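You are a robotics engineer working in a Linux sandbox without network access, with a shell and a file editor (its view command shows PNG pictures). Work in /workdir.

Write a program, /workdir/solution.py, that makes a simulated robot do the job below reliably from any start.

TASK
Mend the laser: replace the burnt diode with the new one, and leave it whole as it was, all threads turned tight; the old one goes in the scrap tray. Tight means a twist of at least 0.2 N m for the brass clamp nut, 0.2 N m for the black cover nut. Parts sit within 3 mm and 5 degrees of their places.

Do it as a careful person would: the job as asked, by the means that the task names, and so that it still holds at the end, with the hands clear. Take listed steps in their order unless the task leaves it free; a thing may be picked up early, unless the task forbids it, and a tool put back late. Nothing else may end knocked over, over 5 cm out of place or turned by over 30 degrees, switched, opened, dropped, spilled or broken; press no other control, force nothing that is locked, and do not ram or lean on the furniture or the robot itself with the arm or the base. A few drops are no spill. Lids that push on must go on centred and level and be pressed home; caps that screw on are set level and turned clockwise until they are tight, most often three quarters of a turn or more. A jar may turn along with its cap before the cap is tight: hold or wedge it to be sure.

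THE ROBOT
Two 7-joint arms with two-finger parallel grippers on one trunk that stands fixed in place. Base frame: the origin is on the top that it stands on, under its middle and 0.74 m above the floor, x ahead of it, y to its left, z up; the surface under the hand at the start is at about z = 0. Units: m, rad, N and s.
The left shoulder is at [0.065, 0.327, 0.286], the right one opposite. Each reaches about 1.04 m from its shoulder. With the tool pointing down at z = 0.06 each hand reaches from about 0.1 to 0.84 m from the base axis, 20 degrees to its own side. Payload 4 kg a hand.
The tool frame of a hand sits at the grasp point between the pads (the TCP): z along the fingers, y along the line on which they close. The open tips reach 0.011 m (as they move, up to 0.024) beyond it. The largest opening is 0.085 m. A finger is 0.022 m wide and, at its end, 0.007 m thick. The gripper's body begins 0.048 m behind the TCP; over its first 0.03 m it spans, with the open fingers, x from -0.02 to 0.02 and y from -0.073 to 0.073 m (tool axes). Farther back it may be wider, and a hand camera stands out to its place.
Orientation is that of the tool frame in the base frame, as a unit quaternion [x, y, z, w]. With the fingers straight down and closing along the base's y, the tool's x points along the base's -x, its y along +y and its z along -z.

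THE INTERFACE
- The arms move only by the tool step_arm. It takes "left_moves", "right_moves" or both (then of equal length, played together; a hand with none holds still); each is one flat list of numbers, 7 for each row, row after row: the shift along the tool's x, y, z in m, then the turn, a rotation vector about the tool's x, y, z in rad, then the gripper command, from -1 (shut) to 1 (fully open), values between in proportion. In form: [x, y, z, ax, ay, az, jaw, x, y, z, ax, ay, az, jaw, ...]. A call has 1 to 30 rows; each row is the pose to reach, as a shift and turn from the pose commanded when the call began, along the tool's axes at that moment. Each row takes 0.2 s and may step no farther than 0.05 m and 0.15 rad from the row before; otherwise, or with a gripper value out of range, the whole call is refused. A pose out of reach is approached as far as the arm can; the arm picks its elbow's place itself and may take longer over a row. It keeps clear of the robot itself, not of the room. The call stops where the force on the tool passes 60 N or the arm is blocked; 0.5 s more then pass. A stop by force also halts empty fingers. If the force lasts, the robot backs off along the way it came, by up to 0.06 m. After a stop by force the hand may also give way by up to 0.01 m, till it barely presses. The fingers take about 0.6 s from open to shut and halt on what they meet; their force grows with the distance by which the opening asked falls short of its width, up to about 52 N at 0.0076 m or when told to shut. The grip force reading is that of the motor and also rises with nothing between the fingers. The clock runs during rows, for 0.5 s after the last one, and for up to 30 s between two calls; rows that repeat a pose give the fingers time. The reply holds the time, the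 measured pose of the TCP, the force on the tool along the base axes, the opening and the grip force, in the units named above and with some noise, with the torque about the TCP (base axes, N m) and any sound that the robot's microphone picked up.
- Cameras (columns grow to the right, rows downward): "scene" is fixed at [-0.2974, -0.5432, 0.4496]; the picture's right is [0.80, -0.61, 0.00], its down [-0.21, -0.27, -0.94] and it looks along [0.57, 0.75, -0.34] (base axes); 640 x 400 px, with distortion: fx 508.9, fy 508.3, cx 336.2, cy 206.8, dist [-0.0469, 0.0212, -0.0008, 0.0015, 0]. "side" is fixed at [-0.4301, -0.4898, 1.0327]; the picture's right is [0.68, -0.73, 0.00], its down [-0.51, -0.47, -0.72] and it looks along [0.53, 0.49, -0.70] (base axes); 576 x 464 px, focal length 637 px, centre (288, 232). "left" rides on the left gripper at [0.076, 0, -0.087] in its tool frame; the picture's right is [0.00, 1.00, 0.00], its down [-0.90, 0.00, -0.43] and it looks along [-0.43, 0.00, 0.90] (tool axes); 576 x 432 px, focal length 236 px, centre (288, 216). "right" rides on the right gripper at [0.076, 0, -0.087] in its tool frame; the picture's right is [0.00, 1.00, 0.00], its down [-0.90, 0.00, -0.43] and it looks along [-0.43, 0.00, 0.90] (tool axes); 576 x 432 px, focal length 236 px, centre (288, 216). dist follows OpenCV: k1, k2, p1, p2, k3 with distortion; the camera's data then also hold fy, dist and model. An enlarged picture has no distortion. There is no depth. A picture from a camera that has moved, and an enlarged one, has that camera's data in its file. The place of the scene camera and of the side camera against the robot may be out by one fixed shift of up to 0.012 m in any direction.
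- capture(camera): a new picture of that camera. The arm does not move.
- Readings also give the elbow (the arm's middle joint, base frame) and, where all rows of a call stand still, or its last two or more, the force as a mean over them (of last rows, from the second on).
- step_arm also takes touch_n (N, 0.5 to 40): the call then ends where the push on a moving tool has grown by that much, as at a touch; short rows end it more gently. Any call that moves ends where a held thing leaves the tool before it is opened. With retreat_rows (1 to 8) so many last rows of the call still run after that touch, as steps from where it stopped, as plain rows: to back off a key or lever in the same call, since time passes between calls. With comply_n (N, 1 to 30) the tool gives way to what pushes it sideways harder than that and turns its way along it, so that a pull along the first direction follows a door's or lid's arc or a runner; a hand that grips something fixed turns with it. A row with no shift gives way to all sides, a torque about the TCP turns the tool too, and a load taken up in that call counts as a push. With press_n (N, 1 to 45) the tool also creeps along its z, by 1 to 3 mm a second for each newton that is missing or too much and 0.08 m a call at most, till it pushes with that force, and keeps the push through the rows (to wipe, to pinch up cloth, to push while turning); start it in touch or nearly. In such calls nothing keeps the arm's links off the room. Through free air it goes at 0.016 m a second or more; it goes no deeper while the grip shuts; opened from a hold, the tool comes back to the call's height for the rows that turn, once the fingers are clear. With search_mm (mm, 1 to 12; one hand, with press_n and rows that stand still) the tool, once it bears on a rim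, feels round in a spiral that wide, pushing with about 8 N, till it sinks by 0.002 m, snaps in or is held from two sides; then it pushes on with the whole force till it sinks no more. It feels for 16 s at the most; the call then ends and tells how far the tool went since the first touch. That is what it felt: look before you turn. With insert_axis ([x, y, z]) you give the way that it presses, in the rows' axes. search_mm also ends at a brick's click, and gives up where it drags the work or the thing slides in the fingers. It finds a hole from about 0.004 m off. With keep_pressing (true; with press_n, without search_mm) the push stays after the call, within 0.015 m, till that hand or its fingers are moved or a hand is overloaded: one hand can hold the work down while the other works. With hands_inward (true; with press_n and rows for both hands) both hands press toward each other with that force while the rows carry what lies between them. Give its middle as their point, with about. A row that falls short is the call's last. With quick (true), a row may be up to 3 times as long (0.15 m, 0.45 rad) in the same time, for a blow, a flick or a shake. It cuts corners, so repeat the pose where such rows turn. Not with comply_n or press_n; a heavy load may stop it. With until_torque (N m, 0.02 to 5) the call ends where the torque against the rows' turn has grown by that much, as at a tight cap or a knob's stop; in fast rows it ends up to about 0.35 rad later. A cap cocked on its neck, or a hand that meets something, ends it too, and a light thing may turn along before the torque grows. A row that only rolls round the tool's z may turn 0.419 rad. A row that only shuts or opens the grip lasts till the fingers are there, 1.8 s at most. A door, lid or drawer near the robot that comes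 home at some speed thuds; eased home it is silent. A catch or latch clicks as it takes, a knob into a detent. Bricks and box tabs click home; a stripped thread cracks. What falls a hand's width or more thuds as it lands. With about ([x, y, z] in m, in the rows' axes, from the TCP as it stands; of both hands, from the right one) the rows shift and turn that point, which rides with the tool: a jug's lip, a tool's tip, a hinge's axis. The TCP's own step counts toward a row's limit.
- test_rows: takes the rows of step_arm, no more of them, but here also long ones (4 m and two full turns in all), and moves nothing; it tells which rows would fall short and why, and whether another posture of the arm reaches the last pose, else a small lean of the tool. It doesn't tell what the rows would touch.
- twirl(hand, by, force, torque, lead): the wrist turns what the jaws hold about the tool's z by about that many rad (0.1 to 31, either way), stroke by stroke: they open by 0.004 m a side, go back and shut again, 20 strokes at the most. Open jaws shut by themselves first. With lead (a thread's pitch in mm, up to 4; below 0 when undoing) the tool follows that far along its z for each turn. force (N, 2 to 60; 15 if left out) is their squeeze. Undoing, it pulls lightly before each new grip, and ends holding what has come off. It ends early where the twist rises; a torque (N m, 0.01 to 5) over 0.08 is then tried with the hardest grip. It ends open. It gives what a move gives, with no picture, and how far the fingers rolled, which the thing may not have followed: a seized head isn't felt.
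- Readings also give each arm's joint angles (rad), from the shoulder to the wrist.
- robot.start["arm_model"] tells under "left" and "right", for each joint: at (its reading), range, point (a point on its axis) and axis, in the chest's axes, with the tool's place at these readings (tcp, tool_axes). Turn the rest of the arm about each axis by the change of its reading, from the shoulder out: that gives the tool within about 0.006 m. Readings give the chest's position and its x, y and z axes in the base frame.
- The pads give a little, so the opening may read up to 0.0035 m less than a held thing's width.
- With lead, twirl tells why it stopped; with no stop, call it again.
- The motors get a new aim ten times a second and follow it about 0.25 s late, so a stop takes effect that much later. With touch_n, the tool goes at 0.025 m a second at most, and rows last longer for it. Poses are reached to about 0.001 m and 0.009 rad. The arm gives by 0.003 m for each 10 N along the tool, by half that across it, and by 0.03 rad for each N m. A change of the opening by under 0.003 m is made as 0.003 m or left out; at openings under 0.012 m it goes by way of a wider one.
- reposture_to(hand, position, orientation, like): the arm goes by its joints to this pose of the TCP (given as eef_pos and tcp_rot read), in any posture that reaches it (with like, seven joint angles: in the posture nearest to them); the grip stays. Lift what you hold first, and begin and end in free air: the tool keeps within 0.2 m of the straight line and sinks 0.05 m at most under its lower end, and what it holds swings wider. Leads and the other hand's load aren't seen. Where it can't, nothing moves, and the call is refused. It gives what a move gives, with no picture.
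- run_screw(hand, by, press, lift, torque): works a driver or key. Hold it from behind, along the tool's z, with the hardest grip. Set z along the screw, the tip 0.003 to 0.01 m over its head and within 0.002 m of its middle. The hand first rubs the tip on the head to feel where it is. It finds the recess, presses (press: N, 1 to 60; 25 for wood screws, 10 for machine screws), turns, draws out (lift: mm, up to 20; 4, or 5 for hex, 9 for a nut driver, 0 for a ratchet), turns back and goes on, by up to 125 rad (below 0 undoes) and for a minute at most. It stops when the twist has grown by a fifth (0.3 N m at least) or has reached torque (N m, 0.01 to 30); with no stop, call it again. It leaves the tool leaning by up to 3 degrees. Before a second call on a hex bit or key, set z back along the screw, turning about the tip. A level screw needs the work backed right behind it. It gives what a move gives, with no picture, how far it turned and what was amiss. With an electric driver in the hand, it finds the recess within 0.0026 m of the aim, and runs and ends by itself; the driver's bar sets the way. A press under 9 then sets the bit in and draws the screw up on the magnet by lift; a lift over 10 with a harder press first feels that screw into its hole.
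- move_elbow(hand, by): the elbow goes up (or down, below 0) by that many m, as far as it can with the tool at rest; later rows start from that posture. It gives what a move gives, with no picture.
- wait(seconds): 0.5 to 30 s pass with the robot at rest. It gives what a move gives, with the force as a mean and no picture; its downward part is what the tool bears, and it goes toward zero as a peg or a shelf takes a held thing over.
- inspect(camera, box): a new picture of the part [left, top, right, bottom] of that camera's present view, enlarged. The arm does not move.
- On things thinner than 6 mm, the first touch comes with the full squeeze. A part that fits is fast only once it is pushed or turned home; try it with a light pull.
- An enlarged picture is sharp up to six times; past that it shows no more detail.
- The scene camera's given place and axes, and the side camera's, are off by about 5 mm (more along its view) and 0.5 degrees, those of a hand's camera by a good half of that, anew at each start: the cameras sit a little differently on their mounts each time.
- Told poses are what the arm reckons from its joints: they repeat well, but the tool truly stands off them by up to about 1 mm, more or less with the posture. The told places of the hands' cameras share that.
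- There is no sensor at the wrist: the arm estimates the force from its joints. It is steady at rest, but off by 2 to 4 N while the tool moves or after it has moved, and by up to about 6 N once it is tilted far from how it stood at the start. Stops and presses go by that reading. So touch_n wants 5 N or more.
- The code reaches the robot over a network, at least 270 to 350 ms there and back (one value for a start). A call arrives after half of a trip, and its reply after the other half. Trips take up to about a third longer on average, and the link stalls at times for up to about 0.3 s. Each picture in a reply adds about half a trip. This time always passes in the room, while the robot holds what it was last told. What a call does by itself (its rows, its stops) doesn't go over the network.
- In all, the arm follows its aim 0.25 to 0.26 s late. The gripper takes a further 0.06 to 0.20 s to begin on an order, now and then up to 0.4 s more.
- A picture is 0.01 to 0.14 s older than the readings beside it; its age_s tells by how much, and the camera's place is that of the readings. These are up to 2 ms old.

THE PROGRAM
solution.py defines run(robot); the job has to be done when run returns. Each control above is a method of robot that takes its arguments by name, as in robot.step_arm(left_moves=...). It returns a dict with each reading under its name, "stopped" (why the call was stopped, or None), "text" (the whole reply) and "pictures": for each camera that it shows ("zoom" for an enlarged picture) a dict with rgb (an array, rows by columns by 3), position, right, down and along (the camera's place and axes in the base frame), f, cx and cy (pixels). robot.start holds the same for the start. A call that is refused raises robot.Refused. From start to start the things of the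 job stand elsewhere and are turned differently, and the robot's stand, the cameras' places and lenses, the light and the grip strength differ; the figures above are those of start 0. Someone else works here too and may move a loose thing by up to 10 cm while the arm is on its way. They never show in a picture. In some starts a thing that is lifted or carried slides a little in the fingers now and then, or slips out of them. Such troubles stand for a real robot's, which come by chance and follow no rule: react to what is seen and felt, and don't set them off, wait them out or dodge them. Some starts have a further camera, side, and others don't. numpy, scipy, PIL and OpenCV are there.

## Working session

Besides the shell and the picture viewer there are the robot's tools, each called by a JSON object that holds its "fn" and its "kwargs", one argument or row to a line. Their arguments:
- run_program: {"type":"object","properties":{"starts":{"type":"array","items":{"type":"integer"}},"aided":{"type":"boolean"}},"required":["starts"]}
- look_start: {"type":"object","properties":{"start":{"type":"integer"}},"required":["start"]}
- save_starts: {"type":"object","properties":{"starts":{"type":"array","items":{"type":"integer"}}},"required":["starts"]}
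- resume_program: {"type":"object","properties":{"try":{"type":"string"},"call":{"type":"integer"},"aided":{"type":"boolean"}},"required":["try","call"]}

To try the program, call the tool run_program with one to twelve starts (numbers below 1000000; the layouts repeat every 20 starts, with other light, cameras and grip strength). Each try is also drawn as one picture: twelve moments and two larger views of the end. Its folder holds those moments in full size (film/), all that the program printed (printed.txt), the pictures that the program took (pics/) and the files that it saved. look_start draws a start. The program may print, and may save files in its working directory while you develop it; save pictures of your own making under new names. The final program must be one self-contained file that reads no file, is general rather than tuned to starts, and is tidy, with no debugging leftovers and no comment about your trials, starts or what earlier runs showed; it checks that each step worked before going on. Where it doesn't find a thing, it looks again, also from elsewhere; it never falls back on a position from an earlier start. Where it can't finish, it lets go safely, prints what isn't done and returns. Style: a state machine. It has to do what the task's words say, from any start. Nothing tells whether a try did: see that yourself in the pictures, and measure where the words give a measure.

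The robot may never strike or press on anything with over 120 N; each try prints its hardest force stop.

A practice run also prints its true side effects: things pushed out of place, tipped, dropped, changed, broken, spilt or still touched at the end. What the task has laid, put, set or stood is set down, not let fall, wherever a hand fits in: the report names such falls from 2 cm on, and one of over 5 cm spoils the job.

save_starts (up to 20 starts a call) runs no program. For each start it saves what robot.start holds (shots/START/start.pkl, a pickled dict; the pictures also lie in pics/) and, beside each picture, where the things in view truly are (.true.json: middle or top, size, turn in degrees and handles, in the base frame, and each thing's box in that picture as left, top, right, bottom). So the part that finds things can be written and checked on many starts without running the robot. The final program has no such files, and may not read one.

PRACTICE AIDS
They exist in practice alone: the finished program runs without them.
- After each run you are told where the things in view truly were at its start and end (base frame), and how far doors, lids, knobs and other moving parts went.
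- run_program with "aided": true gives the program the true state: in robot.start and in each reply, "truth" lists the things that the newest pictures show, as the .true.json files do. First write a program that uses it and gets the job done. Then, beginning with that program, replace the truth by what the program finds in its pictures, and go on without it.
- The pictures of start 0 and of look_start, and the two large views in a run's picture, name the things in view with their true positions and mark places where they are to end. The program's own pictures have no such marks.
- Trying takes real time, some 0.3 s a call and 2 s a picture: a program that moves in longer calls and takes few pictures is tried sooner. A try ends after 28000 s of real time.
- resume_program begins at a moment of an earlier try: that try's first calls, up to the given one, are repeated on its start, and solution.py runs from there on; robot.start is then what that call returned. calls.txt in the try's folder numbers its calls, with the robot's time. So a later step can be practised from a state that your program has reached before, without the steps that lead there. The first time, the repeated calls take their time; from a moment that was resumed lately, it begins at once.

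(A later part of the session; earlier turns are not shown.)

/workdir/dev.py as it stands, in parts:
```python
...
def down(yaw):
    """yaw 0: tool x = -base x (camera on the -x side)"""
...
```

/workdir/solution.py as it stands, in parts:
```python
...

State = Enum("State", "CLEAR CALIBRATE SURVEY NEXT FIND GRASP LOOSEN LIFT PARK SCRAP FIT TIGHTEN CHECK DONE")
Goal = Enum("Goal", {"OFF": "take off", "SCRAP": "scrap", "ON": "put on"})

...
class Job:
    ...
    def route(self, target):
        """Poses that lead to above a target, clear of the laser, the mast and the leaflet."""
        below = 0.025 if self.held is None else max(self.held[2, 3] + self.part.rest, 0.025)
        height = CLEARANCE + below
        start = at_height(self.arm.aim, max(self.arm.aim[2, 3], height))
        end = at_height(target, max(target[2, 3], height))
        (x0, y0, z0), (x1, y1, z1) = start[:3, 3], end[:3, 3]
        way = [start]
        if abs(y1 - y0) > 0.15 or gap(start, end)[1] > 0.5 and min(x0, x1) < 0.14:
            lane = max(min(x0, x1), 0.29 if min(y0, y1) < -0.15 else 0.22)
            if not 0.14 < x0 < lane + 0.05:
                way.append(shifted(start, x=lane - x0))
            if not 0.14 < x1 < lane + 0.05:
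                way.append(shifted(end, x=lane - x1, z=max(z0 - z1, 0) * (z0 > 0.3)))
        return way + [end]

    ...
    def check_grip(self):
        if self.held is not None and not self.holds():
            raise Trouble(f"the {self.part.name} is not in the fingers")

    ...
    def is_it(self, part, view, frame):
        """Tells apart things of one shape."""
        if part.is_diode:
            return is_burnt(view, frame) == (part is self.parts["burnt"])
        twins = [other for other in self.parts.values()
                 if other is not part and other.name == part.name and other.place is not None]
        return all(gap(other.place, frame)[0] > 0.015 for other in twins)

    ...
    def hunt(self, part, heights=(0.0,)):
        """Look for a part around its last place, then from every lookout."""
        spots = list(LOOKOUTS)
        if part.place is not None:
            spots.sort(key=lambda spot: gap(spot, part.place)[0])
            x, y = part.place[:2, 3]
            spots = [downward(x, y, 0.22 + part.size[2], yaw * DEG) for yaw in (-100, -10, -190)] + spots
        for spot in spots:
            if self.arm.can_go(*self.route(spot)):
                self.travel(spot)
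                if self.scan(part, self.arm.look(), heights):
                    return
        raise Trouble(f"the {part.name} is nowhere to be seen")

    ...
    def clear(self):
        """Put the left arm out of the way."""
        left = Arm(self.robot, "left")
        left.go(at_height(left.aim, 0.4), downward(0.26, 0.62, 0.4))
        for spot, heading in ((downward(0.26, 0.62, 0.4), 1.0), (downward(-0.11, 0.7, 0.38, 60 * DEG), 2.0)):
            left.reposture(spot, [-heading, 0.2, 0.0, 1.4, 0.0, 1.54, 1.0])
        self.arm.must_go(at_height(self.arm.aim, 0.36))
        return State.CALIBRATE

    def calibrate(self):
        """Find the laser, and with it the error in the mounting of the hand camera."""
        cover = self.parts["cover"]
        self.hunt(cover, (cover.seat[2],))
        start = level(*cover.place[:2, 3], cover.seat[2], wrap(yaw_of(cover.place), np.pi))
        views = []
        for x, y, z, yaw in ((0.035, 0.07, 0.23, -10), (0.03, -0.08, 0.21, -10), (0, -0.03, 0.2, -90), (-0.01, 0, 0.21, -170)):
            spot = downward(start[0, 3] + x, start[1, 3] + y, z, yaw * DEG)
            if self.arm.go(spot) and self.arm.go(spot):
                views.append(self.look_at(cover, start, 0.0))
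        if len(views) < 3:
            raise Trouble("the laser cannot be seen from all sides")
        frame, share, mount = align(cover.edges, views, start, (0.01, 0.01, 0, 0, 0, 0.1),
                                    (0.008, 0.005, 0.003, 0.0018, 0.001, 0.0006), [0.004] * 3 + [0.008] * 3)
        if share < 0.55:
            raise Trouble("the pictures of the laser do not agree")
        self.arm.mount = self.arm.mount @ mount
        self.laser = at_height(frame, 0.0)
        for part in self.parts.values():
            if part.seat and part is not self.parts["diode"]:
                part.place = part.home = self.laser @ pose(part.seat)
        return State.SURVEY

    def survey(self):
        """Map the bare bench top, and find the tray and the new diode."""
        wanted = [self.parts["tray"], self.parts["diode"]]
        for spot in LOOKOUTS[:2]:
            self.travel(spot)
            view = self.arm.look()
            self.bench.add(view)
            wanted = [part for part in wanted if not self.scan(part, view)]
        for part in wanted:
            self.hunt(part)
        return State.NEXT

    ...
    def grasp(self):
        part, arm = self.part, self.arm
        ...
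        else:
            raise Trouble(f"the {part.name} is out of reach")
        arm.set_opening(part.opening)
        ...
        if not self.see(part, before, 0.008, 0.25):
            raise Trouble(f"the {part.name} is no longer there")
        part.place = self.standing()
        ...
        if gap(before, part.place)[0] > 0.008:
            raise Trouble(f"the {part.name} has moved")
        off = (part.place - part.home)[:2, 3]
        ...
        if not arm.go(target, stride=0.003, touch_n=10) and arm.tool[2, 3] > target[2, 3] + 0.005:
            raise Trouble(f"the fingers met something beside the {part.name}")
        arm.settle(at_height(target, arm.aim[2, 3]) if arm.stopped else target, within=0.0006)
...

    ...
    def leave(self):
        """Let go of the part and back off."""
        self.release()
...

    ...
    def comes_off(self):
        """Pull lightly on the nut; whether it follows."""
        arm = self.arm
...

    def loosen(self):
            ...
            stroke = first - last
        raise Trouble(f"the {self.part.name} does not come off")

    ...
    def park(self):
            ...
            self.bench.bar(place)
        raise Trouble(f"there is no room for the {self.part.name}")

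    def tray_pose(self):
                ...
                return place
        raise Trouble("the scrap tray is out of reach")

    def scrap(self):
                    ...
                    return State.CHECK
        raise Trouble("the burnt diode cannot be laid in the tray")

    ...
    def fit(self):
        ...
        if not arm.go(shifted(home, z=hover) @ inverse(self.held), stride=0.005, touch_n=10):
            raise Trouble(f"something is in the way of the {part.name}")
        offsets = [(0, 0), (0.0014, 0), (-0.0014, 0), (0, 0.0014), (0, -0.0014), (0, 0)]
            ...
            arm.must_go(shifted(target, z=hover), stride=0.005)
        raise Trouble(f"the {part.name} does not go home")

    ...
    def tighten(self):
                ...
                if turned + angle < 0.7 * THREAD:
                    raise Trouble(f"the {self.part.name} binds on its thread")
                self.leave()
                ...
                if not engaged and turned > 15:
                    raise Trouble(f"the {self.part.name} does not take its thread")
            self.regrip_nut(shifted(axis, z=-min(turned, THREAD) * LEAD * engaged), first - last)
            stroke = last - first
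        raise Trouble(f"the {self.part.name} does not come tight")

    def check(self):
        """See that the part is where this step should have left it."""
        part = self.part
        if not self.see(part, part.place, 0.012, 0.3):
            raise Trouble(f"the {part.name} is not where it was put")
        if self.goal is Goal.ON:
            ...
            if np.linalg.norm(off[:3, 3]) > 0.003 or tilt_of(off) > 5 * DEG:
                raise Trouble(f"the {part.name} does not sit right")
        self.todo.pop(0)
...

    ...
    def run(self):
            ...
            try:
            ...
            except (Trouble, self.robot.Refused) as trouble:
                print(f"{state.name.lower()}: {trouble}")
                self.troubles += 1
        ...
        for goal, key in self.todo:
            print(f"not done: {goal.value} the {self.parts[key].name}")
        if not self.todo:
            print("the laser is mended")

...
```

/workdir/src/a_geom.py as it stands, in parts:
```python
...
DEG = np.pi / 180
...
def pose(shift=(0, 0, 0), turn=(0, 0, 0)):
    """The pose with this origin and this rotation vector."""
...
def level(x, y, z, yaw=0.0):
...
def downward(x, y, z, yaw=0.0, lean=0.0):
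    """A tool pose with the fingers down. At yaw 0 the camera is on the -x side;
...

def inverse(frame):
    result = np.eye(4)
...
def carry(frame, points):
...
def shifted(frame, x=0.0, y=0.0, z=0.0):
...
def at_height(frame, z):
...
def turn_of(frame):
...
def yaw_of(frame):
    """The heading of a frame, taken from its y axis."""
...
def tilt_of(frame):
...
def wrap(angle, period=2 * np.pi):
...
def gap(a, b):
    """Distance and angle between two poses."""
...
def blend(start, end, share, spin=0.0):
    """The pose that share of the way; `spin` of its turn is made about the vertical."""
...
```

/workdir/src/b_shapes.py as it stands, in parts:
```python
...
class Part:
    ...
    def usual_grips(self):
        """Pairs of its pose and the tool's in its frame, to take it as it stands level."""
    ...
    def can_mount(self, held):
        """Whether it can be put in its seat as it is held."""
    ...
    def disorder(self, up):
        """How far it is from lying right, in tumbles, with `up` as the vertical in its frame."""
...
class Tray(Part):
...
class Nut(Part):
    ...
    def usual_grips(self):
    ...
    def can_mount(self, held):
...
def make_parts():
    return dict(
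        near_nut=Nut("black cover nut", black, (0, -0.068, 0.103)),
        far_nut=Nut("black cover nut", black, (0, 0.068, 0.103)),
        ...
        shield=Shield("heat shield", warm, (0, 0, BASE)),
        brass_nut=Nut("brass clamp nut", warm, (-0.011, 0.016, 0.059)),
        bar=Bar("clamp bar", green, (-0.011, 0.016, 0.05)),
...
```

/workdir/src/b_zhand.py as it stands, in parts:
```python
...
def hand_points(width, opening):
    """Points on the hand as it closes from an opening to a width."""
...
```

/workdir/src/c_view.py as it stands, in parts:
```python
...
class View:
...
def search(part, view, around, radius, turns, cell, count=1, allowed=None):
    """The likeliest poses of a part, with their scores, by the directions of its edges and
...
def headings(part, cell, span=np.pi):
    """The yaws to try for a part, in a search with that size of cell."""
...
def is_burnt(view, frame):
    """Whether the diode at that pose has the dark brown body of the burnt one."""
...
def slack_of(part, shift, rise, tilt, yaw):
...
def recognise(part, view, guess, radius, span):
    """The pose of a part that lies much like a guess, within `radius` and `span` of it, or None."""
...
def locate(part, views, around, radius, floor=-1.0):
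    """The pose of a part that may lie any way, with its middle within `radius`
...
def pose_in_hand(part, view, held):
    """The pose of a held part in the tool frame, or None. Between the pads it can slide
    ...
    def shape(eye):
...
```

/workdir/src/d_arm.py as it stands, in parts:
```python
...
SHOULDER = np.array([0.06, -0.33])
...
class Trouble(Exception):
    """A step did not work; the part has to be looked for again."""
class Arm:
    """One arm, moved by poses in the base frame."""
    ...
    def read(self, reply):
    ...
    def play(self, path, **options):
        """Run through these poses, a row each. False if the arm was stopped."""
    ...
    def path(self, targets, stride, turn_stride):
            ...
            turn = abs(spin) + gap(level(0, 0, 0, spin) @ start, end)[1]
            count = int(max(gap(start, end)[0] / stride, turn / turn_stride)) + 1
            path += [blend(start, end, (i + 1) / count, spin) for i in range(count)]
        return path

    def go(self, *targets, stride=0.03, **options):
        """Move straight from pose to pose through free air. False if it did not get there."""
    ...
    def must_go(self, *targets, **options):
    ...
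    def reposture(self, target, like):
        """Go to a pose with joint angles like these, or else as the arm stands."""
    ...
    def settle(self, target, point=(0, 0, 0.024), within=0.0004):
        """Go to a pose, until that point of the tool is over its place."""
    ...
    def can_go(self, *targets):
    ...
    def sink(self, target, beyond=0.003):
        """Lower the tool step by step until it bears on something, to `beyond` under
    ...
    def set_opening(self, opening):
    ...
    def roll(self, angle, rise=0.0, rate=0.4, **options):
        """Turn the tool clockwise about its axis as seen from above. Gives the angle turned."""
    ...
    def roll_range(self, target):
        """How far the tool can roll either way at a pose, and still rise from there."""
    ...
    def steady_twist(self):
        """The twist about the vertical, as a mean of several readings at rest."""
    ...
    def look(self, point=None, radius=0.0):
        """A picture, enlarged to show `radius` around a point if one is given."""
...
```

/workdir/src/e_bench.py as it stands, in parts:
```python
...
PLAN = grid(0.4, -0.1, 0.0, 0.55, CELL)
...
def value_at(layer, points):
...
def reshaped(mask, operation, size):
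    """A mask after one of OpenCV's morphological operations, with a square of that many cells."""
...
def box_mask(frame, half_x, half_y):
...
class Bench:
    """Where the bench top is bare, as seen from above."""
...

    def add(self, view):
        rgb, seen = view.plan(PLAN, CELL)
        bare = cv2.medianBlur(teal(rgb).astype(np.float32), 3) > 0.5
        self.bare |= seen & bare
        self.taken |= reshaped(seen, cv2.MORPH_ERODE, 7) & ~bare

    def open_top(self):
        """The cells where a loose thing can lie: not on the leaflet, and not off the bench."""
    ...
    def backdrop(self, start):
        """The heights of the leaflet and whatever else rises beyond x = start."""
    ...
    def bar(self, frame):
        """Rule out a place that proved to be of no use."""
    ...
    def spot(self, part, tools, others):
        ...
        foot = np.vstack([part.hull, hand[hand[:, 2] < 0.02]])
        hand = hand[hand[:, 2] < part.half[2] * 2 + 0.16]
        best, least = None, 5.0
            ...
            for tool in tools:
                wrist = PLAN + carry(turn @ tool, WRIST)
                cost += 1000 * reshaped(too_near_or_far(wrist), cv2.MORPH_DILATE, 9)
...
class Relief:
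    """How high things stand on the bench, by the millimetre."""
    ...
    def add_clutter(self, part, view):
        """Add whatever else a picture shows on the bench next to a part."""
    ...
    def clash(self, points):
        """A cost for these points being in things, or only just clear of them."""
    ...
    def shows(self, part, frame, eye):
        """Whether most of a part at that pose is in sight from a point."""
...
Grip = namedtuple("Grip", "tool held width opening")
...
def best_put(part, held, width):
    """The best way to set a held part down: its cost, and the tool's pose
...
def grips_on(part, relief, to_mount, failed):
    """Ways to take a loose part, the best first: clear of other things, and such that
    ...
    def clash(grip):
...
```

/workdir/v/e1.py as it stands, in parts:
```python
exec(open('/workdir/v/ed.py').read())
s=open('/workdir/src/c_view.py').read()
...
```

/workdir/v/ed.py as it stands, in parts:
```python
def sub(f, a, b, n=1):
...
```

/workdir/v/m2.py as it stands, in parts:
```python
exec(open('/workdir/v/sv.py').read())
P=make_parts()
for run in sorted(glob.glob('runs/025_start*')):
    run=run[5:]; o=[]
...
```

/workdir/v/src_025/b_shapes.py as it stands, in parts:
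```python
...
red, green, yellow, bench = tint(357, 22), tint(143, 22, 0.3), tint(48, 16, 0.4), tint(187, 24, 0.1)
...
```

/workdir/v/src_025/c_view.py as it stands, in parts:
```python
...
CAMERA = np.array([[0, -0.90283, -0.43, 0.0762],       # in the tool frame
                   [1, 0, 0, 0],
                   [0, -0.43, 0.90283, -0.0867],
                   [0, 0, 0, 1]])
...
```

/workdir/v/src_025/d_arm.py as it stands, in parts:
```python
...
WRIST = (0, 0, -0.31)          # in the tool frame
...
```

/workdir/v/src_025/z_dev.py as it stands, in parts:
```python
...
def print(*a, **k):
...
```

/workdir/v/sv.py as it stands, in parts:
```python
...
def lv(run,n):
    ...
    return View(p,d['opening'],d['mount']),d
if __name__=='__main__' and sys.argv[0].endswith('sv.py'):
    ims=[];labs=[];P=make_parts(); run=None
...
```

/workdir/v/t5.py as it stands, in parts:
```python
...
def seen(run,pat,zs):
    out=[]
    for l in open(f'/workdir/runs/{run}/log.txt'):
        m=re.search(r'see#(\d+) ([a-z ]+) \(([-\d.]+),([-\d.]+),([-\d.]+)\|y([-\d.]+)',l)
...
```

```bash
cd /workdir; cat > src/f_job.py <<'E'


# --------------------------------------------------------------------- job

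State = Enum("State", "CLEAR CALIBRATE SURVEY NEXT FIND GRASP LOOSEN LIFT PARK SCRAP FIT TIGHTEN CHECK DONE")
Goal = Enum("Goal", {"OFF": "take off", "SCRAP": "scrap", "ON": "put on"})

STEPS = ([(Goal.OFF, key) for key in ("near_nut", "far_nut", "cover", "shield", "brass_nut", "bar")]
         + [(Goal.SCRAP, "burnt")]
         + [(Goal.ON, key) for key in ("diode", "bar", "brass_nut", "shield", "cover", "far_nut", "near_nut")])
NEED_ROOM = [(Goal.OFF, "cover"), (Goal.OFF, "shield"), (Goal.ON, "diode"), (Goal.OFF, "bar"), (Goal.OFF, "brass_nut")]
LOOKOUTS = [downward(x, y, 0.36, yaw * DEG) for x, y, yaw in (
    (0.22, 0.1, -10), (0.44, -0.27, -30), (0.27, -0.1, -170), (0.34, 0.12, -170), (0.2, 0.14, -90),
    (0.33, 0.2, -20), (0.5, -0.2, -170), (0.4, -0.42, -100))]
HUB = np.array([0.36, -0.05])   # the middle of the arm's workspace
EASY_YAW = -100 * DEG           # of the hand, which leaves the wrist free to roll both ways
CLEARANCE = 0.135               # what is carried passes over the laser at this height
LEAD = 0.001 / (2 * np.pi)      # rise of a nut for each rad
THREAD = 38.0                   # turn of a nut from its seat to the end of its thread
TIGHT, TIGHT_ENOUGH = 0.34, 0.25    # N m: the twist aimed at, and the least that is accepted
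TRIES = 12                      # for each step


class Job:
    def __init__(self, robot):
        self.robot = robot
        self.arm = Arm(robot, "right")
        self.bench = Bench()
        self.parts = make_parts()
        self.laser = None
        self.todo = list(STEPS)
        self.goal = self.part = None
        self.sure = True        # whether the part is taken to lie as it was left
        self.views = []         # the pictures in which it was found
        self.failed = []        # tool poses at which it could not be taken
        self.grip = None        # how it was taken
        self.held = None        # its pose in the tool frame, while it is in the hand
        self.tries = 0

    # ---- getting about

    def others(self, part):
        return [other for other in self.parts.values() if other is not part and other.place is not None]

    def relief(self, part):
        """What stands on the bench besides a part."""
        blocks = [carry(self.laser, block) for block in LASER_BLOCKS]
        blocks += [carry(other.place, block) for other in self.others(part) for block in other.blocks]
        return Relief(blocks, self.bench.backdrop(self.laser[0, 3] + 0.1))

    def route(self, target):
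        """Poses that lead to above a target, clear of the laser, the mast and the leaflet."""
        below = [0.025]
        if self.held is not None:
            below += [tool[2, 3] - carry(tool @ self.held, self.part.hull)[:, 2].min() for tool in (self.arm.aim, target)]
        first, last = (at_height(tool, max(tool[2, 3], CLEARANCE + max(below))) for tool in (self.arm.aim, target))
        start, end = upright(first), upright(last)
        (x0, y0, z0), (x1, y1, z1) = start[:3, 3], end[:3, 3]
        way = [first, start]
        if abs(y1 - y0) > 0.15 or gap(start, end)[1] > 0.5 and min(x0, x1) < 0.14:
            lane = max(min(x0, x1), 0.29 if min(y0, y1) < -0.15 else 0.22)
            if not 0.14 < x0 < lane + 0.05:
                way.append(shifted(start, x=lane - x0))
            if not 0.14 < x1 < lane + 0.05:
                way.append(shifted(end, x=lane - x1, z=max(z0 - z1, 0) * (z0 > 0.3)))
        return way + [end, last]

    def can_reach(self, target):
        return self.arm.can_go(*self.route(target), target)

    def travel(self, target):
        self.arm.must_go(*self.route(target))
        self.check_grip()

    def check_grip(self):
        if self.held is not None and abs(self.arm.opening - self.grip.width) > 0.003:
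            raise Trouble(f"the {self.part.name} is not in the fingers")

    # ---- seeing

    def look_at(self, part, frame, margin):
        return self.arm.look(carry(frame, part.face.mean(axis=0) if part.is_tall else part.middle), part.radius + margin)

    def note(self, part, frame):
        """Keep a pose as a part's place; of those that look alike, the nearest to its last one."""
        if part.period == np.pi and part.place is not None and abs(wrap(yaw_of(part.place) - yaw_of(frame))) > np.pi / 2:
            frame = frame @ HALF_TURN
        part.place = frame

    def see(self, part, guess, radius, span):
        """Look for a part that lies much like a guess, from where the hand is."""
        view = self.look_at(part, guess, radius + 0.008)
        frame = recognise(part, view, guess, radius, span)
        if frame is not None:
            self.note(part, frame)
            self.views.append(view)
        return frame is not None

    def vantage(self, part, frame, yaws):
        """A tool pose in reach, at one of these yaws, from which a part shows at that pose; or None."""
        relief = self.relief(part)
        point = carry(frame, part.middle)[:2]
        height = max(carry(frame, part.hull)[:, 2].max() + 0.075, CLEARANCE + 0.025)
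        inward = (HUB - point) / max(np.linalg.norm(HUB - point), 0.06)
        for back, yaw in itertools.product((0.0, 0.06), yaws):
            spot = downward(*point + back * inward, height + back, yaw)
            if relief.shows(part, frame, (spot @ CAMERA)[:3, 3]) and self.can_reach(spot):
                return spot
        return None

    def supports(self, part):
        """The heights at which a part may lie, each with the cells where it can."""
        if self.laser is None:
            return [(BASE, None)]
        heights = [0.0, BASE]
        if part.pinches_possible:
            heights += [DECK, part.seat[2] + part.foot]
            heights += [carry(other.place, other.face)[:, 2].min() for other in self.others(part) if other.is_tall]
        top = value_at(self.relief(part).height, PLAN)
        allowed = self.bench.open_top() | box_mask(self.laser, 0.085, 0.13)
        return [(height, allowed & reshaped(np.abs(top - height) < 0.009, cv2.MORPH_DILATE, 5)) for height in heights]

    def guesses(self, part, view, attitudes, centre=None, radius=0.33):
        """The likeliest poses of a part in a wide picture."""
        centre = view.eye[:2] if centre is None else centre
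        cell = np.clip(part.radius / 12, 0.0015, 0.003)
        turns = [turn for attitude in attitudes for turn in part.turned(pose(turn=attitude), headings(part, cell))]
        found = [guess for height, allowed in self.supports(part) if allowed is None or allowed.any() for guess in
                 search(part, view, np.array([*centre, height + part.half[2]]), radius, turns, cell, 4, allowed)]
        return [frame for score, frame in sorted(found, key=lambda guess: -guess[0])[:5] if score > 0.5]

    def spot_standing(self, part, view):
        """Look for a part that stands level in a wide picture."""
        return any(self.see(part, guess, 0.012, 0.35) for guess in self.guesses(part, view, part.attitudes[:1]))

    def is_it(self, part, view, frame):
        """Tells apart things of one shape."""
        if isinstance(part, Diode):
            return is_burnt(view, frame) == (part is self.parts["burnt"])
        return all(gap(other.place, frame)[0] > 0.015 for other in self.others(part) if other.name == part.name)

    def examine(self, part, frame):
        """Look at a sighting from two sides, and note how the part lies if it is there."""
        yaws = yaw_of(self.arm.tool) + np.array([0, 45, -45, 90, -90, 135, -135, 180]) * DEG
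        self.views = []
        for _ in range(2):
            spot = self.vantage(part, frame, yaws)
            if spot is not None:
                self.travel(spot)
                self.views.append(self.look_at(part, frame, 0.022))
                yaws = yaw_of(spot) + np.array([90, -90, 135, -135, 180, 45, -45]) * DEG
        floor = value_at(self.relief(part).height, carry(frame, part.hull)).min()
        frame = locate(part, self.views, carry(frame, part.middle), 0.015, floor)
        if frame is None or not any(self.is_it(part, view, frame) for view in self.views):
            return False
        self.note(part, frame)
        return True

    def lookouts(self, part):
        """Tool poses to look for a part from, each with the point to enlarge, if any."""
        if part.place is None:
            return [(spot, None) for spot in LOOKOUTS]
        x, y = part.place[:2, 3]
        near = [(downward(x, y, 0.23 + 2 * part.half[2], yaw * DEG), (x, y, 0)) for yaw in (-100, -10, -190, 80)]
        for side_x, side_y, yaw in ((-1, -1, 45), (1, -1, 150), (-1, 1, -60), (1, 1, -135)):
            corner = carry(self.laser, (0.05 * side_x, 0.09 * side_y, 0))
            near.append((downward(*corner[:2], 0.27, yaw * DEG), corner))
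        near.sort(key=lambda lookout: np.hypot(lookout[1][0] - x, lookout[1][1] - y))
        wide = [(spot, None) for spot in sorted(LOOKOUTS, key=lambda spot: gap(spot, part.place)[0])]
        return near[:6] + wide[:3] + near[6:] + wide[3:]

    def hunt(self, part):
        """Look for a part, which may lie any way, around its last place and then all over the bench."""
        false = []
        for spot, point in self.lookouts(part):
            if not self.can_reach(spot):
                continue
            self.travel(spot)
            view = self.arm.look(point, 0.15)
            self.bench.add(view)
            area = () if point is None else (point[:2], 0.19)
            for guess in self.guesses(part, view, part.attitudes[:2], *area):
                close = self.look_at(part, guess, 0.02)
                frame = locate(part, [close], carry(guess, part.middle), 0.012)
                if frame is not None and self.is_it(part, close, frame) and all(gap(frame, other)[0] > 0.01 for other in false):
                    if self.examine(part, frame):
                        return
                    false.append(frame)
                    break
        self.tries += 3
        raise Trouble(f"the {part.name} is nowhere to be seen")

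    def standing(self):
        """The part's pose by its pictures; level on the bench or its seat if it is nearly so."""
        part, frame = self.part, self.part.place
        for _ in range(2):
            height = min((-part.foot, part.seat[2]), key=lambda z: abs(z - frame[2, 3]))
            if tilt_of(frame) < 0.07 and abs(height - frame[2, 3]) < 0.0035:
                flat = level(*frame[:2, 3], height, yaw_of(frame))
                frame, share, _ = align(part.edges, self.views[-1:], flat, slack_of(part, 0.003, 0, 0, 0.05))
                return frame if share > 0.5 else flat
            frame, _, _ = align(part.edges, self.views, frame, slack_of(part, 0.004, 0.004, 0.1, 0.1))
        return shifted(frame, z=max(-carry(frame, part.hull)[:, 2].min(), 0))

    def measure_held(self):
        """See how the part lies in the hand. False if it does not show there."""
        self.check_grip()
        view = self.look_at(self.part, self.arm.tool @ self.held, 0.008)
        held = pose_in_hand(self.part, view, self.held)
        if held is not None:
            self.held = held
        return held is not None

    # ---- holding

    def close(self, grip, held):
        self.arm.set_opening(0.0)
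        self.grip, self.held = grip, held
        self.check_grip()

    def release(self):
        self.part.place = self.arm.tool @ self.held
        self.arm.set_opening(max(self.grip.opening, self.grip.width + 0.007))
        self.held = None

    def leave(self):
        """Let go of the part and back off."""
        self.release()
        self.arm.must_go(shifted(self.arm.aim, z=0.035), stride=0.01)

    def put(self):
        """The tool's pose for setting the held part down at the origin, and whether it then lies right."""
        _, tool = best_put(self.part, self.held, self.grip.width)
        return tool, self.part.disorder((tool @ self.held)[2, :3]) < 0.3

    def set_down(self, frame):
        """Set the held part down on a frame under the hand. False if something is in the way."""
        arm = self.arm
        hover = 0.015 + 0.3 * self.part.radius
        arm.must_go(shifted(frame @ self.put()[0], z=hover), stride=0.015)
        seen = self.measure_held()
        tool, right = self.put()
        target = frame @ tool
        arm.must_go(shifted(target, z=hover))
        if not arm.go(shifted(target, z=0.004), stride=0.004, touch_n=10):
            self.check_grip()
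        if arm.sink(target, 0.007) > 0.006:
            return False
        self.check_grip()
        self.sure = seen and right and abs(tool[2, 0]) < 0.6
        self.leave()
        return True

    # ---- nuts

    def regrip_nut(self, point, angle):
        """Let go of the nut at the height of a point, roll by an angle and take it again there."""
        arm, part = self.arm, self.part
        arm.play([at_height(arm.aim, point[2] + inverse(self.held)[2, 3])])
        self.release()
        arm.roll(angle)
        tool = level(*point, yaw_of(arm.aim)) @ part.grip
        arm.settle(tool, within=0.0006)
        return Grip(tool, inverse(part.grip), part.width, part.opening)

    def comes_off(self):
        """Pull lightly on the nut; whether it follows."""
        arm = self.arm
        start, height = arm.aim, arm.tool[2, 3]
        arm.play([at_height(start, height + 0.0035)] * 2)
        self.check_grip()
        return arm.tool[2, 3] > height + 0.0023

    def turn_tight(self, grip):
        """Take the nut and turn it on in small steps, to the mark or else to the most that the
        fingers give before they slip round it. Gives the twist that goes when they let go."""
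        arm = self.arm
        unloaded = arm.steady_twist()
        self.close(grip, grip.held)
        twists = []
        for step in range(36):
            arm.roll(0.04)
            twists.append(arm.twist - unloaded)
            means = np.convolve(twists, np.ones(3) / 3)[:len(twists)]
            if step > 2 and means[-1] > (TIGHT if step < 17 else max(means.max() - 0.04, TIGHT_ENOUGH)):
                break
        loaded = arm.steady_twist()
        self.check_grip()
        self.release()
        return loaded - arm.steady_twist()

    # ---- states

    def clear(self):
        """Put the left arm out of the way."""
        left = Arm(self.robot, "left")
        left.go(at_height(left.aim, 0.4), downward(0.26, 0.62, 0.4))
        for spot, heading in ((downward(0.26, 0.62, 0.4), 1.0), (downward(-0.11, 0.7, 0.38, 60 * DEG), 2.0)):
            left.reposture(spot, [-heading, 0.2, 0.0, 1.4, 0.0, 1.54, 1.0])
        self.arm.must_go(at_height(self.arm.aim, 0.36))
        return State.CALIBRATE

    def calibrate(self):
        """Find the laser, and with it the error in the mounting of the hand camera."""
        cover = self.parts["cover"]
        for spot in LOOKOUTS:
            if self.arm.go(*self.route(spot)) and self.spot_standing(cover, self.arm.look()):
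                break
        else:
            raise Trouble("the laser is nowhere to be seen")
        start = level(*cover.place[:2, 3], BASE, wrap(yaw_of(cover.place), np.pi))
        views = []
        for x, y, z, yaw in ((0.035, 0.07, 0.23, -10), (0.03, -0.08, 0.21, -10), (0, -0.03, 0.2, -90), (-0.01, 0, 0.21, -170)):
            spot = downward(start[0, 3] + x, start[1, 3] + y, z, yaw * DEG)
            if self.arm.go(spot) and self.arm.go(spot):
                views.append(self.look_at(cover, start, 0.0))
        if len(views) < 3:
            raise Trouble("the laser cannot be seen from all sides")
        frame, share, mount = align(cover.edges, views, start, (0.01, 0.01, 0, 0, 0, 0.1),
                                    (0.008, 0.005, 0.003, 0.0018, 0.001, 0.0006), [0.004] * 3 + [0.008] * 3)
        if share < 0.55:
            raise Trouble("the pictures of the laser do not agree")
        self.arm.mount = self.arm.mount @ mount
        self.laser = at_height(frame, 0.0)
        for part in self.parts.values():
            if part.seat and part is not self.parts["diode"]:
                part.place = part.home = self.laser @ pose(part.seat)
        return State.SURVEY

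    def survey(self):
        """Map the bare bench top, and find the tray and the new diode."""
        wanted = [self.parts["tray"], self.parts["diode"]]
        for spot in LOOKOUTS[:2]:
            self.travel(spot)
            view = self.arm.look()
            self.bench.taken |= self.bench.add(view)
            wanted = [part for part in wanted if not self.spot_standing(part, view)]
        for part in wanted:
            self.hunt(part)
        return State.NEXT

    def next(self):
        if not self.todo:
            return State.DONE
        self.goal, key = self.todo[0]
        self.part, self.sure, self.failed, self.tries = self.parts[key], True, [], 0
        self.parts["diode"].home = self.parts["burnt"].home
        return State.FIND

    def find(self):
        part = self.part
        self.views = []
        if self.sure:
            yaws = [yaw_of(place @ grip) for place, grip in part.usual_grips()]
            spot = self.vantage(part, part.place, yaws + [EASY_YAW, -170 * DEG, -10 * DEG])
            if spot is not None:
                self.travel(spot)
                self.sure = self.see(part, part.place, 0.02, 0.6)
        if not self.views:
            self.hunt(part)
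        return State.GRASP

    def is_at_home(self):
        part = self.part
        off = inverse(part.home) @ part.place
        return np.linalg.norm(off[:2, 3]) < 0.005 and tilt_of(off) < 0.15 and (part.period == 0 or abs(yaw_of(off)) < 0.15)

    def choose_grip(self):
        part = self.part
        if self.is_at_home():
            grips = [Grip(place @ grip, inverse(grip), part.width, part.opening) for place, grip in part.usual_grips()]
        else:
            relief = self.relief(part)
            if not part.is_tall:
                relief.add_clutter(part, self.views[-1])
            grips = grips_on(part, relief, self.goal is Goal.ON, self.failed)
        for grip in itertools.islice(grips, 60):
            if self.can_reach(grip.tool):
                return grip
        raise Trouble(f"the {part.name} is out of reach")

    def grasp(self):
        part, arm = self.part, self.arm
        before = part.place = self.standing()
        grip = self.choose_grip()
        self.failed.append(grip.tool)
        arm.set_opening(grip.opening)
        self.travel(shifted(grip.tool, z=0.03))
        arm.must_go(shifted(grip.tool, z=0.03), stride=0.02, **({} if self.sure else {"touch_n": 12}))
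        if not self.see(part, before, 0.008, 0.25) and len(self.views) < 2:
            raise Trouble(f"the {part.name} is no longer there")
        part.place = self.standing()
        if gap(before, part.place)[0] > 0.008:
            raise Trouble(f"the {part.name} has moved")
        at_home = self.is_at_home()
        if at_home and self.goal is not Goal.ON and not self.tries:
            part.home = level(*part.place[:2, 3], part.seat[2], yaw_of(part.place))
        elif at_home and isinstance(part, Nut):
            part.place[:2, 3] = part.home[:2, 3]
        turn = turn_of(part.place @ inverse(before))[2]
        target = level(*carry(part.place, part.middle), turn) @ pose(-carry(before, part.middle)) @ grip.tool
        arm.settle(shifted(target, z=0.02), within=0.0007)
        if not arm.go(target, stride=0.003, touch_n=10) and arm.tool[2, 3] > target[2, 3] + 0.004:
            raise Trouble(f"the fingers met something beside the {part.name}")
        arm.settle(at_height(target, arm.aim[2, 3]) if arm.stopped else target, within=0.0006)
        error = inverse(arm.tool) @ target
        self.close(grip, pose(error[:3, 3] * (1, 0, 1), turn_of(error) * (0, 1, 0)) @ grip.held)
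        return State.LOOSEN if at_home and isinstance(part, Nut) else State.LIFT

    def loosen(self):
        arm = self.arm
        start = (arm.aim @ self.held)[:3, 3]
        first, last = arm.roll_range(arm.aim)
        stroke, turned = first, 0.0
        while turned < 1.8 * THREAD:
            turned -= arm.roll(stroke, -stroke * LEAD)
            self.check_grip()
            if self.comes_off():
                return State.LIFT
            grip = self.regrip_nut(start + (0, 0, min(turned, THREAD) * LEAD), last - first)
            self.close(grip, grip.held)
            stroke = first - last
        raise Trouble(f"the {self.part.name} does not come off")

    def lift(self):
        part, arm = self.part, self.arm
        rise = part.lift + 0.008 if self.sure else 0.04
        if not arm.go(shifted(arm.aim, z=rise), stride=0.004, touch_n=25):
            self.check_grip()
            raise Trouble(f"the {part.name} is stuck")
        self.check_grip()
        self.failed = []
        if self.goal is Goal.ON and part.can_mount(self.held):
            return State.FIT
        return State.SCRAP if self.goal is Goal.SCRAP and self.put()[1] else State.PARK

    def free_place(self):
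        """A frame on the bench for the held part; if it can be, one that the harder parts will not need."""
        part, others = self.part, self.others(self.part)
        kept = []
        for goal, key in itertools.takewhile(lambda step: self.parts[step[1]] is not part, NEED_ROOM):
            later = copy.copy(self.parts[key])
            if (goal, key) in self.todo:
                tools = [later.grip] + [HALF_TURN @ later.grip] * (goal is Goal.ON)
                later.place, later.spare = self.bench.spot(later, tools, others + kept), 0.0
                kept += [later] * (later.place is not None)
        for later in kept:
            later.is_tall = False
        tool, right = self.put()
        both = [tool, shifted(part.grip, z=-part.foot)] if right else [tool]
        spots = (self.bench.spot(part, tools, around) for tools, around in ((both, others + kept), (both, others), ([tool], others)))
        return next((spot for spot in spots if spot is not None), None)

    def park(self):
        """Set the part down on the bench, as nearly right way up as this grip allows."""
        relief = self.relief(self.part)
        for _ in range(20):
            frame = self.free_place()
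            if frame is None:
                break
            target = frame @ self.put()[0]
            hand = carry(shifted(target, z=0.002), hand_points(self.grip.width, self.grip.opening))
            if relief.clash(hand) < 1 and self.can_reach(target):
                self.travel(target)
                if self.set_down(frame):
                    if self.sure and self.goal is Goal.OFF:
                        return State.CHECK
                    self.tries += 1
                    return State.FIND
            self.bench.bar(frame)
        self.bench.barred[:] = False
        raise Trouble(f"there is no room for the {self.part.name}")

    def tray_place(self):
        """A frame in the tray at which the arm can set the burnt diode down."""
        tray, relief, tool = self.parts["tray"].place, self.relief(self.part), self.put()[0]
        away = tray[:2, 3] - SHOULDER
        x, y = tray[:2, 3] + 0.008 * away / np.linalg.norm(away)
        heading = np.arctan2(away[1], away[0]) - yaw_of(tool)
        hand = carry(shifted(tool, z=0.002), hand_points(self.grip.width, self.grip.opening))
        frames = [level(x, y, Tray.floor + 0.025 * np.sin(abs(pitch) * DEG), heading + turn * DEG) @ pose(turn=(pitch * DEG, 0, 0))
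                  for pitch in (0, 15, -20) for turn in (0, -25, 25, -50, 50, -75, 75, -110, 110, 180)]
        for frame in sorted(frames, key=lambda frame: int(relief.clash(carry(frame, hand)))):
            if self.can_reach(frame @ tool):
                return frame
        raise Trouble("the scrap tray is out of reach")

    def scrap(self):
        tray = self.parts["tray"]
        for _ in range(4):
            before, frame = tray.place, self.tray_place()
            self.travel(frame @ self.put()[0])
            if not self.see(tray, before, 0.02, 0.4):
                self.hunt(tray)
            elif gap(before, tray.place)[0] < 0.008 and self.set_down(frame):
                return State.CHECK
        raise Trouble("the burnt diode cannot be laid in the tray")

    def mount_pose(self, home):
        """The tool's pose that brings the held part to a pose, as it now lies in the hand."""
        if not self.measure_held() or not self.part.can_mount(self.held):
            raise Trouble(f"the {self.part.name} needs another grip")
        return home @ inverse(self.held)

    def fit(self):
        part, arm = self.part, self.arm
        home, hover = part.home, part.lift + 0.004
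        if isinstance(part, Nut):
            home, hover = level(*home[:2, 3], home[2, 3] + THREAD * LEAD, EASY_YAW), 0.009
        self.travel(home @ inverse(self.held))
        target = self.mount_pose(home)
        arm.must_go(at_height(target, arm.aim[2, 3]))
        if not arm.go(shifted(target, z=hover), stride=0.005, touch_n=10):
            raise Trouble(f"something is in the way of the {part.name}")
        offsets = [(0, 0), (0.0014, 0), (-0.0014, 0), (0, 0.0014), (0, -0.0014), (0, 0)]
        while offsets:
            target = shifted(self.mount_pose(home), *offsets.pop(0))
            arm.settle(shifted(target, z=hover), self.held[:3, 3])
            height = arm.sink(target, 0.004)
            self.check_grip()
            if height < 0.0022:
                if isinstance(part, Nut):
                    return State.TIGHTEN
                self.leave()
                return State.CHECK
            pushed = (arm.tool - target)[:2, 3]
            offsets.sort(key=lambda offset: -pushed @ offset)
            arm.must_go(shifted(target, z=hover), stride=0.005)
        raise Trouble(f"the {part.name} does not go home")

    def tighten(self):
        arm = self.arm
        start = (arm.aim @ self.held)[:3, 3]
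        first, last = arm.roll_range(arm.aim)
        rolled, turned, engaged = 0.0, 0.0, False
        while turned < 1.8 * THREAD:
            if not engaged:
                arm.play([shifted(arm.aim, z=-0.002)])
            stroke = last - rolled
            angle = arm.roll(stroke, -stroke * LEAD, 0.4 if turned + stroke < THREAD - 4 else 0.2, until_torque=0.35)
            self.check_grip()
            rolled, turned = rolled + angle, turned + angle
            seated = arm.stopped or turned > THREAD + 4
            engaged = engaged or not self.comes_off()
            if not engaged and turned > 15:
                raise Trouble(f"the {self.part.name} does not take its thread")
            grip = self.regrip_nut(start - (0, 0, min(turned, THREAD) * LEAD * engaged), first - rolled)
            wrist = arm.wrist
            if seated and self.turn_tight(grip) > TIGHT_ENOUGH:
                if turned < 0.7 * THREAD:
                    raise Trouble(f"the {self.part.name} binds on its thread")
                arm.must_go(shifted(arm.aim, z=0.035), stride=0.01)
                return State.CHECK
            rolled, turned = first + wrist - arm.wrist, turned + wrist - arm.wrist
            self.close(grip, grip.held)
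        raise Trouble(f"the {self.part.name} does not come tight")

    def check(self):
        """See that the part is where this step should have left it."""
        part = self.part
        if not self.see(part, part.place, 0.012, 0.3):
            raise Trouble(f"the {part.name} is not where it was put")
        if self.goal is Goal.ON:
            off = inverse(part.home) @ part.place
            if np.linalg.norm(off[:3, 3]) > 0.003 or tilt_of(off) > 5 * DEG:
                raise Trouble(f"the {part.name} does not sit right")
        self.todo.pop(0)
        return State.NEXT

    # ---- the machine

    def recover(self, state):
        """Where to go on after a trouble. What is still in the fingers is never let fall."""
        arm, part = self.arm, self.part
        self.sure = False
        arm.play([arm.aim] * 2)
        if self.held is not None and arm.opening > 0.004:
            self.grip = self.grip._replace(width=arm.opening)
            if state in (State.FIT, State.SCRAP, State.PARK) and self.tries < TRIES:
                return State.PARK
            height = carry(arm.tool @ self.held, part.hull)[:, 2].min()
            arm.go(shifted(arm.aim, z=-height - 0.003), stride=0.004, touch_n=10)
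            self.release()
        elif self.held is not None:
            part.place, self.held = arm.tool @ self.held, None
        height = max(arm.aim[2, 3], CLEARANCE + 0.03)
        if not arm.go(at_height(arm.aim, height), stride=0.01) and state in (State.LOOSEN, State.TIGHTEN):
            arm.go(downward(*arm.aim[:3, 3], EASY_YAW), downward(*arm.aim[:2, 3], height, EASY_YAW))
        return State.FIND if part else state

    def run(self):
        state = State.CLEAR
        while state is not State.DONE and self.tries < TRIES:
            try:
                state = getattr(self, state.name.lower())()
            except (Trouble, self.robot.Refused) as trouble:
                print(f"{state.name.lower()}: {trouble}")
                self.tries += 1
                state = self.recover(state)
        self.arm.go(at_height(self.arm.aim, 0.3))
        for goal, key in self.todo:
            print(f"not done: {goal.value} the {self.parts[key].name}")
        if not self.todo:
            print("the laser is mended")


def run(robot):
    Job(robot).run()
E
python3 - <<'E'
exec(open('/workdir/v/ed.py').read())
sub('f_job.py','if part.pinches_possible:','if len(part.attitudes) > 1:')
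sub('a_geom.py','''def inverse(frame):''','''def upright(tool, most=27 * DEG):
    """A tool pose with its lean cut down to an angle."""
    lean = np.arcsin(tool[2, 0])
    return tool @ pose(turn=(0, np.clip(lean, -most, most) - lean, 0))


def inverse(frame):''')
sub('e_bench.py','''    def add(self, view):
        rgb, seen''','''    def add(self, view):
        """Note the bare cells in a picture. Gives those that it shows covered."""
        rgb, seen''')
sub('e_bench.py','self.taken |= reshaped(seen, cv2.MORPH_ERODE, 7) & ~bare','return reshaped(seen, cv2.MORPH_ERODE, 7) & ~bare')
sub('e_bench.py','part.half[2] * 2 + 0.16]','2 * part.half[2] + 0.115]')
sub('e_bench.py','wrist = PLAN + carry(turn @ tool, WRIST)','wrist = PLAN + np.minimum(carry(turn @ tool, WRIST), (1, 1, 0.34))')
sub('d_arm.py','''            count = int(max(gap(start, end)[0] / stride, turn / turn_stride)) + 1
            path += [blend(start, end, (i + 1) / count, spin) for i in range(count)]
        return path''','''            count = int(max(gap(start, end)[0] / stride, turn / turn_stride) + 0.999)
            path += [blend(start, end, (i + 1) / count, spin) for i in range(count)]
        return path or targets[-1:]''')
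E
cat > v/reg.py <<'E'
# regression of recognise / pose_in_hand on saved views
exec(open('/workdir/v/sv.py').read())
import re,collections
from multiprocessing import Pool
P=make_parts()
def fix(k,T,held=False):
    return T
def one(run):
    out=[]; log=open(f'/workdir/runs/{run}/log.txt').read()
    for f in sorted(glob.glob(f'/workdir/runs/{run}/views/*.pkl')):
        n=int(f[-7:-4]); v,d=lv(run,n)
        if not d['part']: continue
        k=d['part'][0]; p=P[k]
        global align
        if not hasattr(align,'S'):
            a0=align
            def align(*a,**kw):
                r=a0(*a,**kw); align.S.append(r[1]); return r
            align.S=[]
        align.S=[]
        m=re.search(rf'held#{n} .*',log)
        if m:
            H=d['held']; r=pose_in_hand(p,v,H)
            o=re.search(r'change\((\S+),(\S+),(\S+)\|y(\S+) t(\S+)\)',m.group(0))
            out.append((run,n,'held',k,None if r is None else np.r_[(inverse(H)@r)[:3,3]*1000,tilt_of(inverse(H)@r)/DEG],o and np.array(o.groups(),float)[[0,1,2,4]],max(align.S)))
            continue
        m=re.search(rf'see#{n} {p.name} \((\S+),(\S+),(\S+)\|y(\S+) t(\S+)\)',log)
        if m and d['state'] in('grasp','check','find'):
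            o=np.array(m.groups(),float); G=d['places'][k]
            if np.linalg.norm(G[:3,3]*1000-o[:3])>12: continue
            r=recognise(p,v,G,{'grasp':.008,'check':.012,'find':.02}[d['state']],0.3)
            out.append((run,n,d['state'],k,None if r is None else np.r_[r[:3,3]*1000-o[:3],tilt_of(r)/DEG],np.r_[0,0,0,o[4]],max(align.S)))
    return out
if __name__=='__main__':
    runs=[r[5:] for r in sorted(glob.glob(sys.argv[1] if len(sys.argv)>1 else 'runs/025_start*'))]
    R=sum(Pool(4).map(one,runs),[]); G=collections.defaultdict(list)
    for r in R:
        if r[4] is None: print('NONE',r[0],r[1],r[2],r[3],round(r[6],2)); continue
        G[(r[3].replace('near_','').replace('far_',''),r[2])].append(np.r_[r[4][:3]-r[5][:3],r[4][3],r[6]])
        if np.abs(r[4][:2]-r[5][:2]).max()>1.6 or r[4][3]>4.5: print('DIFF',r[0],r[1],r[2],r[3],r[4].round(1),r[5],round(r[6],2))
    for k,a in sorted(G.items()):
        a=np.array(a); print(k,len(a),'d',a[:,:3].mean(0).round(2),a[:,:3].std(0).round(2),'tilt',a[:,3].max().round(1),'share',np.percentile(a[:,4],[0,10,50]).round(2))
E
nproc; time python3 v/reg.py 2>&1 | tail -60
```

```text
2
NONE 025_start1 42 find diode 0.5
DIFF 025_start12 21 held far_nut [ 0.1  0.1 -0.6  0.3] [0.2 3.8 3.5 4. ] 0.8
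DIFF 025_start12 71 held far_nut [0.1 0.1 1.3 1.3] [0.2 4.3 5.8 2.8] 0.82
DIFF 025_start12 72 held far_nut [-0.  -4.4 -4.3  1.7] [-0.  -0.  -0.2  2.5] 0.88
DIFF 025_start12 73 held far_nut [-0.  -4.4 -3.9  3.4] [ 0.  -0.  -0.   0.8] 0.87
DIFF 025_start12 75 held far_nut [-0.1 -4.2 -3.7  3.6] [-0.  -0.   0.   1.6] 0.9
DIFF 025_start12 76 held far_nut [-0.  -4.9 -4.3  4.5] [ 0. -0. -0.  2.] 0.86
DIFF 025_start12 77 held far_nut [-0.1 -4.5 -4.1  4.1] [-0.  -0.   0.   2.2] 0.87
DIFF 025_start12 78 held far_nut [-0.  -4.1 -1.1  4.2] [-0.  -0.   2.5  2.1] 0.72
DIFF 025_start12 86 held near_nut [0.1 0.1 1.3 1. ] [ 0.1  2.8  6.8 16. ] 0.73
DIFF 025_start12 87 held near_nut [ 0.  -0.8 -5.6 17.7] [ 0.   0.9 -2.4 19.6] 0.87
DIFF 025_start12 89 held near_nut [ 0.  -2.7 -3.4  0. ] [ 0.1  0.1 -0.7  2.4] 0.86
DIFF 025_start12 91 held near_nut [ 0.  -1.7 -1.5  0. ] [ 0. -0.  0.  0.] 0.92
DIFF 025_start12 92 held near_nut [-0.  -1.8 -1.5  0. ] [-0. -0. -0.  0.] 0.92
DIFF 025_start12 93 held near_nut [-0.  -3.1 -2.7  1.9] [-0. -0. -0.  0.] 0.73
DIFF 025_start13 40 find diode [-0.8  0.7 -2.1 11.4] [0.  0.  0.  8.3] 0.91
DIFF 025_start13 41 grasp diode [-0.5  0.5 -1.4  8. ] [0.  0.  0.  4.9] 0.87
NONE 025_start5 40 find diode 0.54
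DIFF 025_start6 55 find diode [0.1 0.7 2.2 5.5] [0.  0.  0.  1.5] 0.8
DIFF 025_start7 19 check near_nut [ 1.7 -0.  -2.1  0.4] [0.  0.  0.  0.2] 0.82
DIFF 025_start7 52 find diode [0.1 0.4 1.1 5.2] [0.  0.  0.  3.8] 0.76
DIFF 025_start9 30 check brass_nut [-0.1 -1.7 -2.4  0. ] [0.  0.  0.  0.2] 0.92
('bar', 'check') 22 d [ 0.01  0.   -0.02] [0.05 0.04 0.08] tilt 1.2 share [0.89 0.93 0.96]
('bar', 'find') 27 d [ 0.   -0.04 -0.14] [0.12 0.11 0.49] tilt 3.7 share [0.77 0.79 0.89]
('bar', 'grasp') 23 d [0.04 0.05 0.08] [0.14 0.21 0.37] tilt 1.2 share [0.76 0.92 0.95]
('bar', 'held') 33 d [-0. -0.  0.] [0.03 0.03 0.02] tilt 2.4 share [0.88 0.89 0.95]
('brass_nut', 'check') 22 d [0.05 0.14 0.26] [0.18 0.45 0.65] tilt 1.0 share [0.77 0.92 0.98]
('brass_nut', 'find') 26 d [0.05 0.22 0.35] [0.24 0.19 0.73] tilt 0.7 share [0.91 0.94 0.96]
('brass_nut', 'grasp') 24 d [0.   0.38 0.52] [0.05 0.16 0.26] tilt 0.6 share [0.78 0.91 0.95]
('brass_nut', 'held') 34 d [-0.01  0.02 -0.01] [0.03 0.03 0.03] tilt 1.7 share [0.93 0.95 0.98]
('burnt', 'check') 11 d [ 0.    0.02 -0.07] [0.05 0.1  0.27] tilt 0.8 share [0.87 0.9  0.95]
('burnt', 'find') 16 d [-0.04  0.25  0.42] [0.1  0.44 1.05] tilt 0.5 share [0.76 0.8  0.84]
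('burnt', 'grasp') 17 d [0.03 0.26 0.71] [0.07 0.3  0.88] tilt 0.8 share [0.83 0.85 0.9 ]
('burnt', 'held') 11 d [-0.04  0.   -0.03] [0.06 0.04 0.08] tilt 3.1 share [0.8  0.86 0.89]
('cover', 'check') 22 d [-0.01 -0.01 -0.01] [0.06 0.03 0.06] tilt 1.1 share [0.97 0.98 1.  ]
('cover', 'find') 22 d [-0.   -0.01 -0.01] [0.05 0.03 0.03] tilt 0.7 share [0.95 0.98 1.  ]
('cover', 'grasp') 22 d [0.01 0.   0.  ] [0.03 0.03 0.03] tilt 0.5 share [0.96 0.98 1.  ]
('cover', 'held') 32 d [ 0.   -0.01 -0.01] [0.03 0.04 0.04] tilt 1.1 share [0.88 0.93 0.99]
('diode', 'check') 15 d [-0.02 -0.06 -0.27] [0.03 0.35 1.02] tilt 1.0 share [0.86 0.88 0.91]
('diode', 'find') 14 d [-0.05  0.12  0.07] [0.22 0.26 0.88] tilt 11.4 share [0.76 0.77 0.86]
('diode', 'grasp') 16 d [-0.04  0.09  0.22] [0.15 0.22 0.61] tilt 8.0 share [0.82 0.85 0.91]
('diode', 'held') 33 d [ 0.01  0.   -0.01] [0.06 0.03 0.03] tilt 1.1 share [0.87 0.88 0.94]
('nut', 'check') 40 d [ 0.15  0.04 -0.04] [0.39 0.48 0.86] tilt 1.0 share [0.8  0.85 0.92]
('nut', 'find') 58 d [-0.04  0.22  0.49] [0.25 0.19 0.36] tilt 1.5 share [0.82 0.93 0.97]
('nut', 'grasp') 46 d [0.09 0.12 0.07] [0.33 0.52 0.87] tilt 0.5 share [0.8  0.83 0.9 ]
('nut', 'held') 74 d [-0.01 -0.68 -0.69] [0.03 1.42 1.46] tilt 17.7 share [0.72 0.8  0.91]
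('shield', 'check') 22 d [0.02 0.   0.  ] [0.06 0.06 0.05] tilt 0.8 share [0.88 0.91 0.95]
('shield', 'find') 23 d [0.01 0.01 0.  ] [0.04 0.03 0.04] tilt 0.3 share [0.91 0.92 0.96]
('shield', 'grasp') 23 d [ 0. -0.  0.] [0.03 0.03 0.03] tilt 0.3 share [0.85 0.92 0.96]
('shield', 'held') 33 d [ 0.01 -0.01  0.  ] [0.03 0.08 0.05] tilt 1.1 share [0.9  0.93 0.96]
real	2m5.751s
user	3m46.004s
sys	0m5.036s
```

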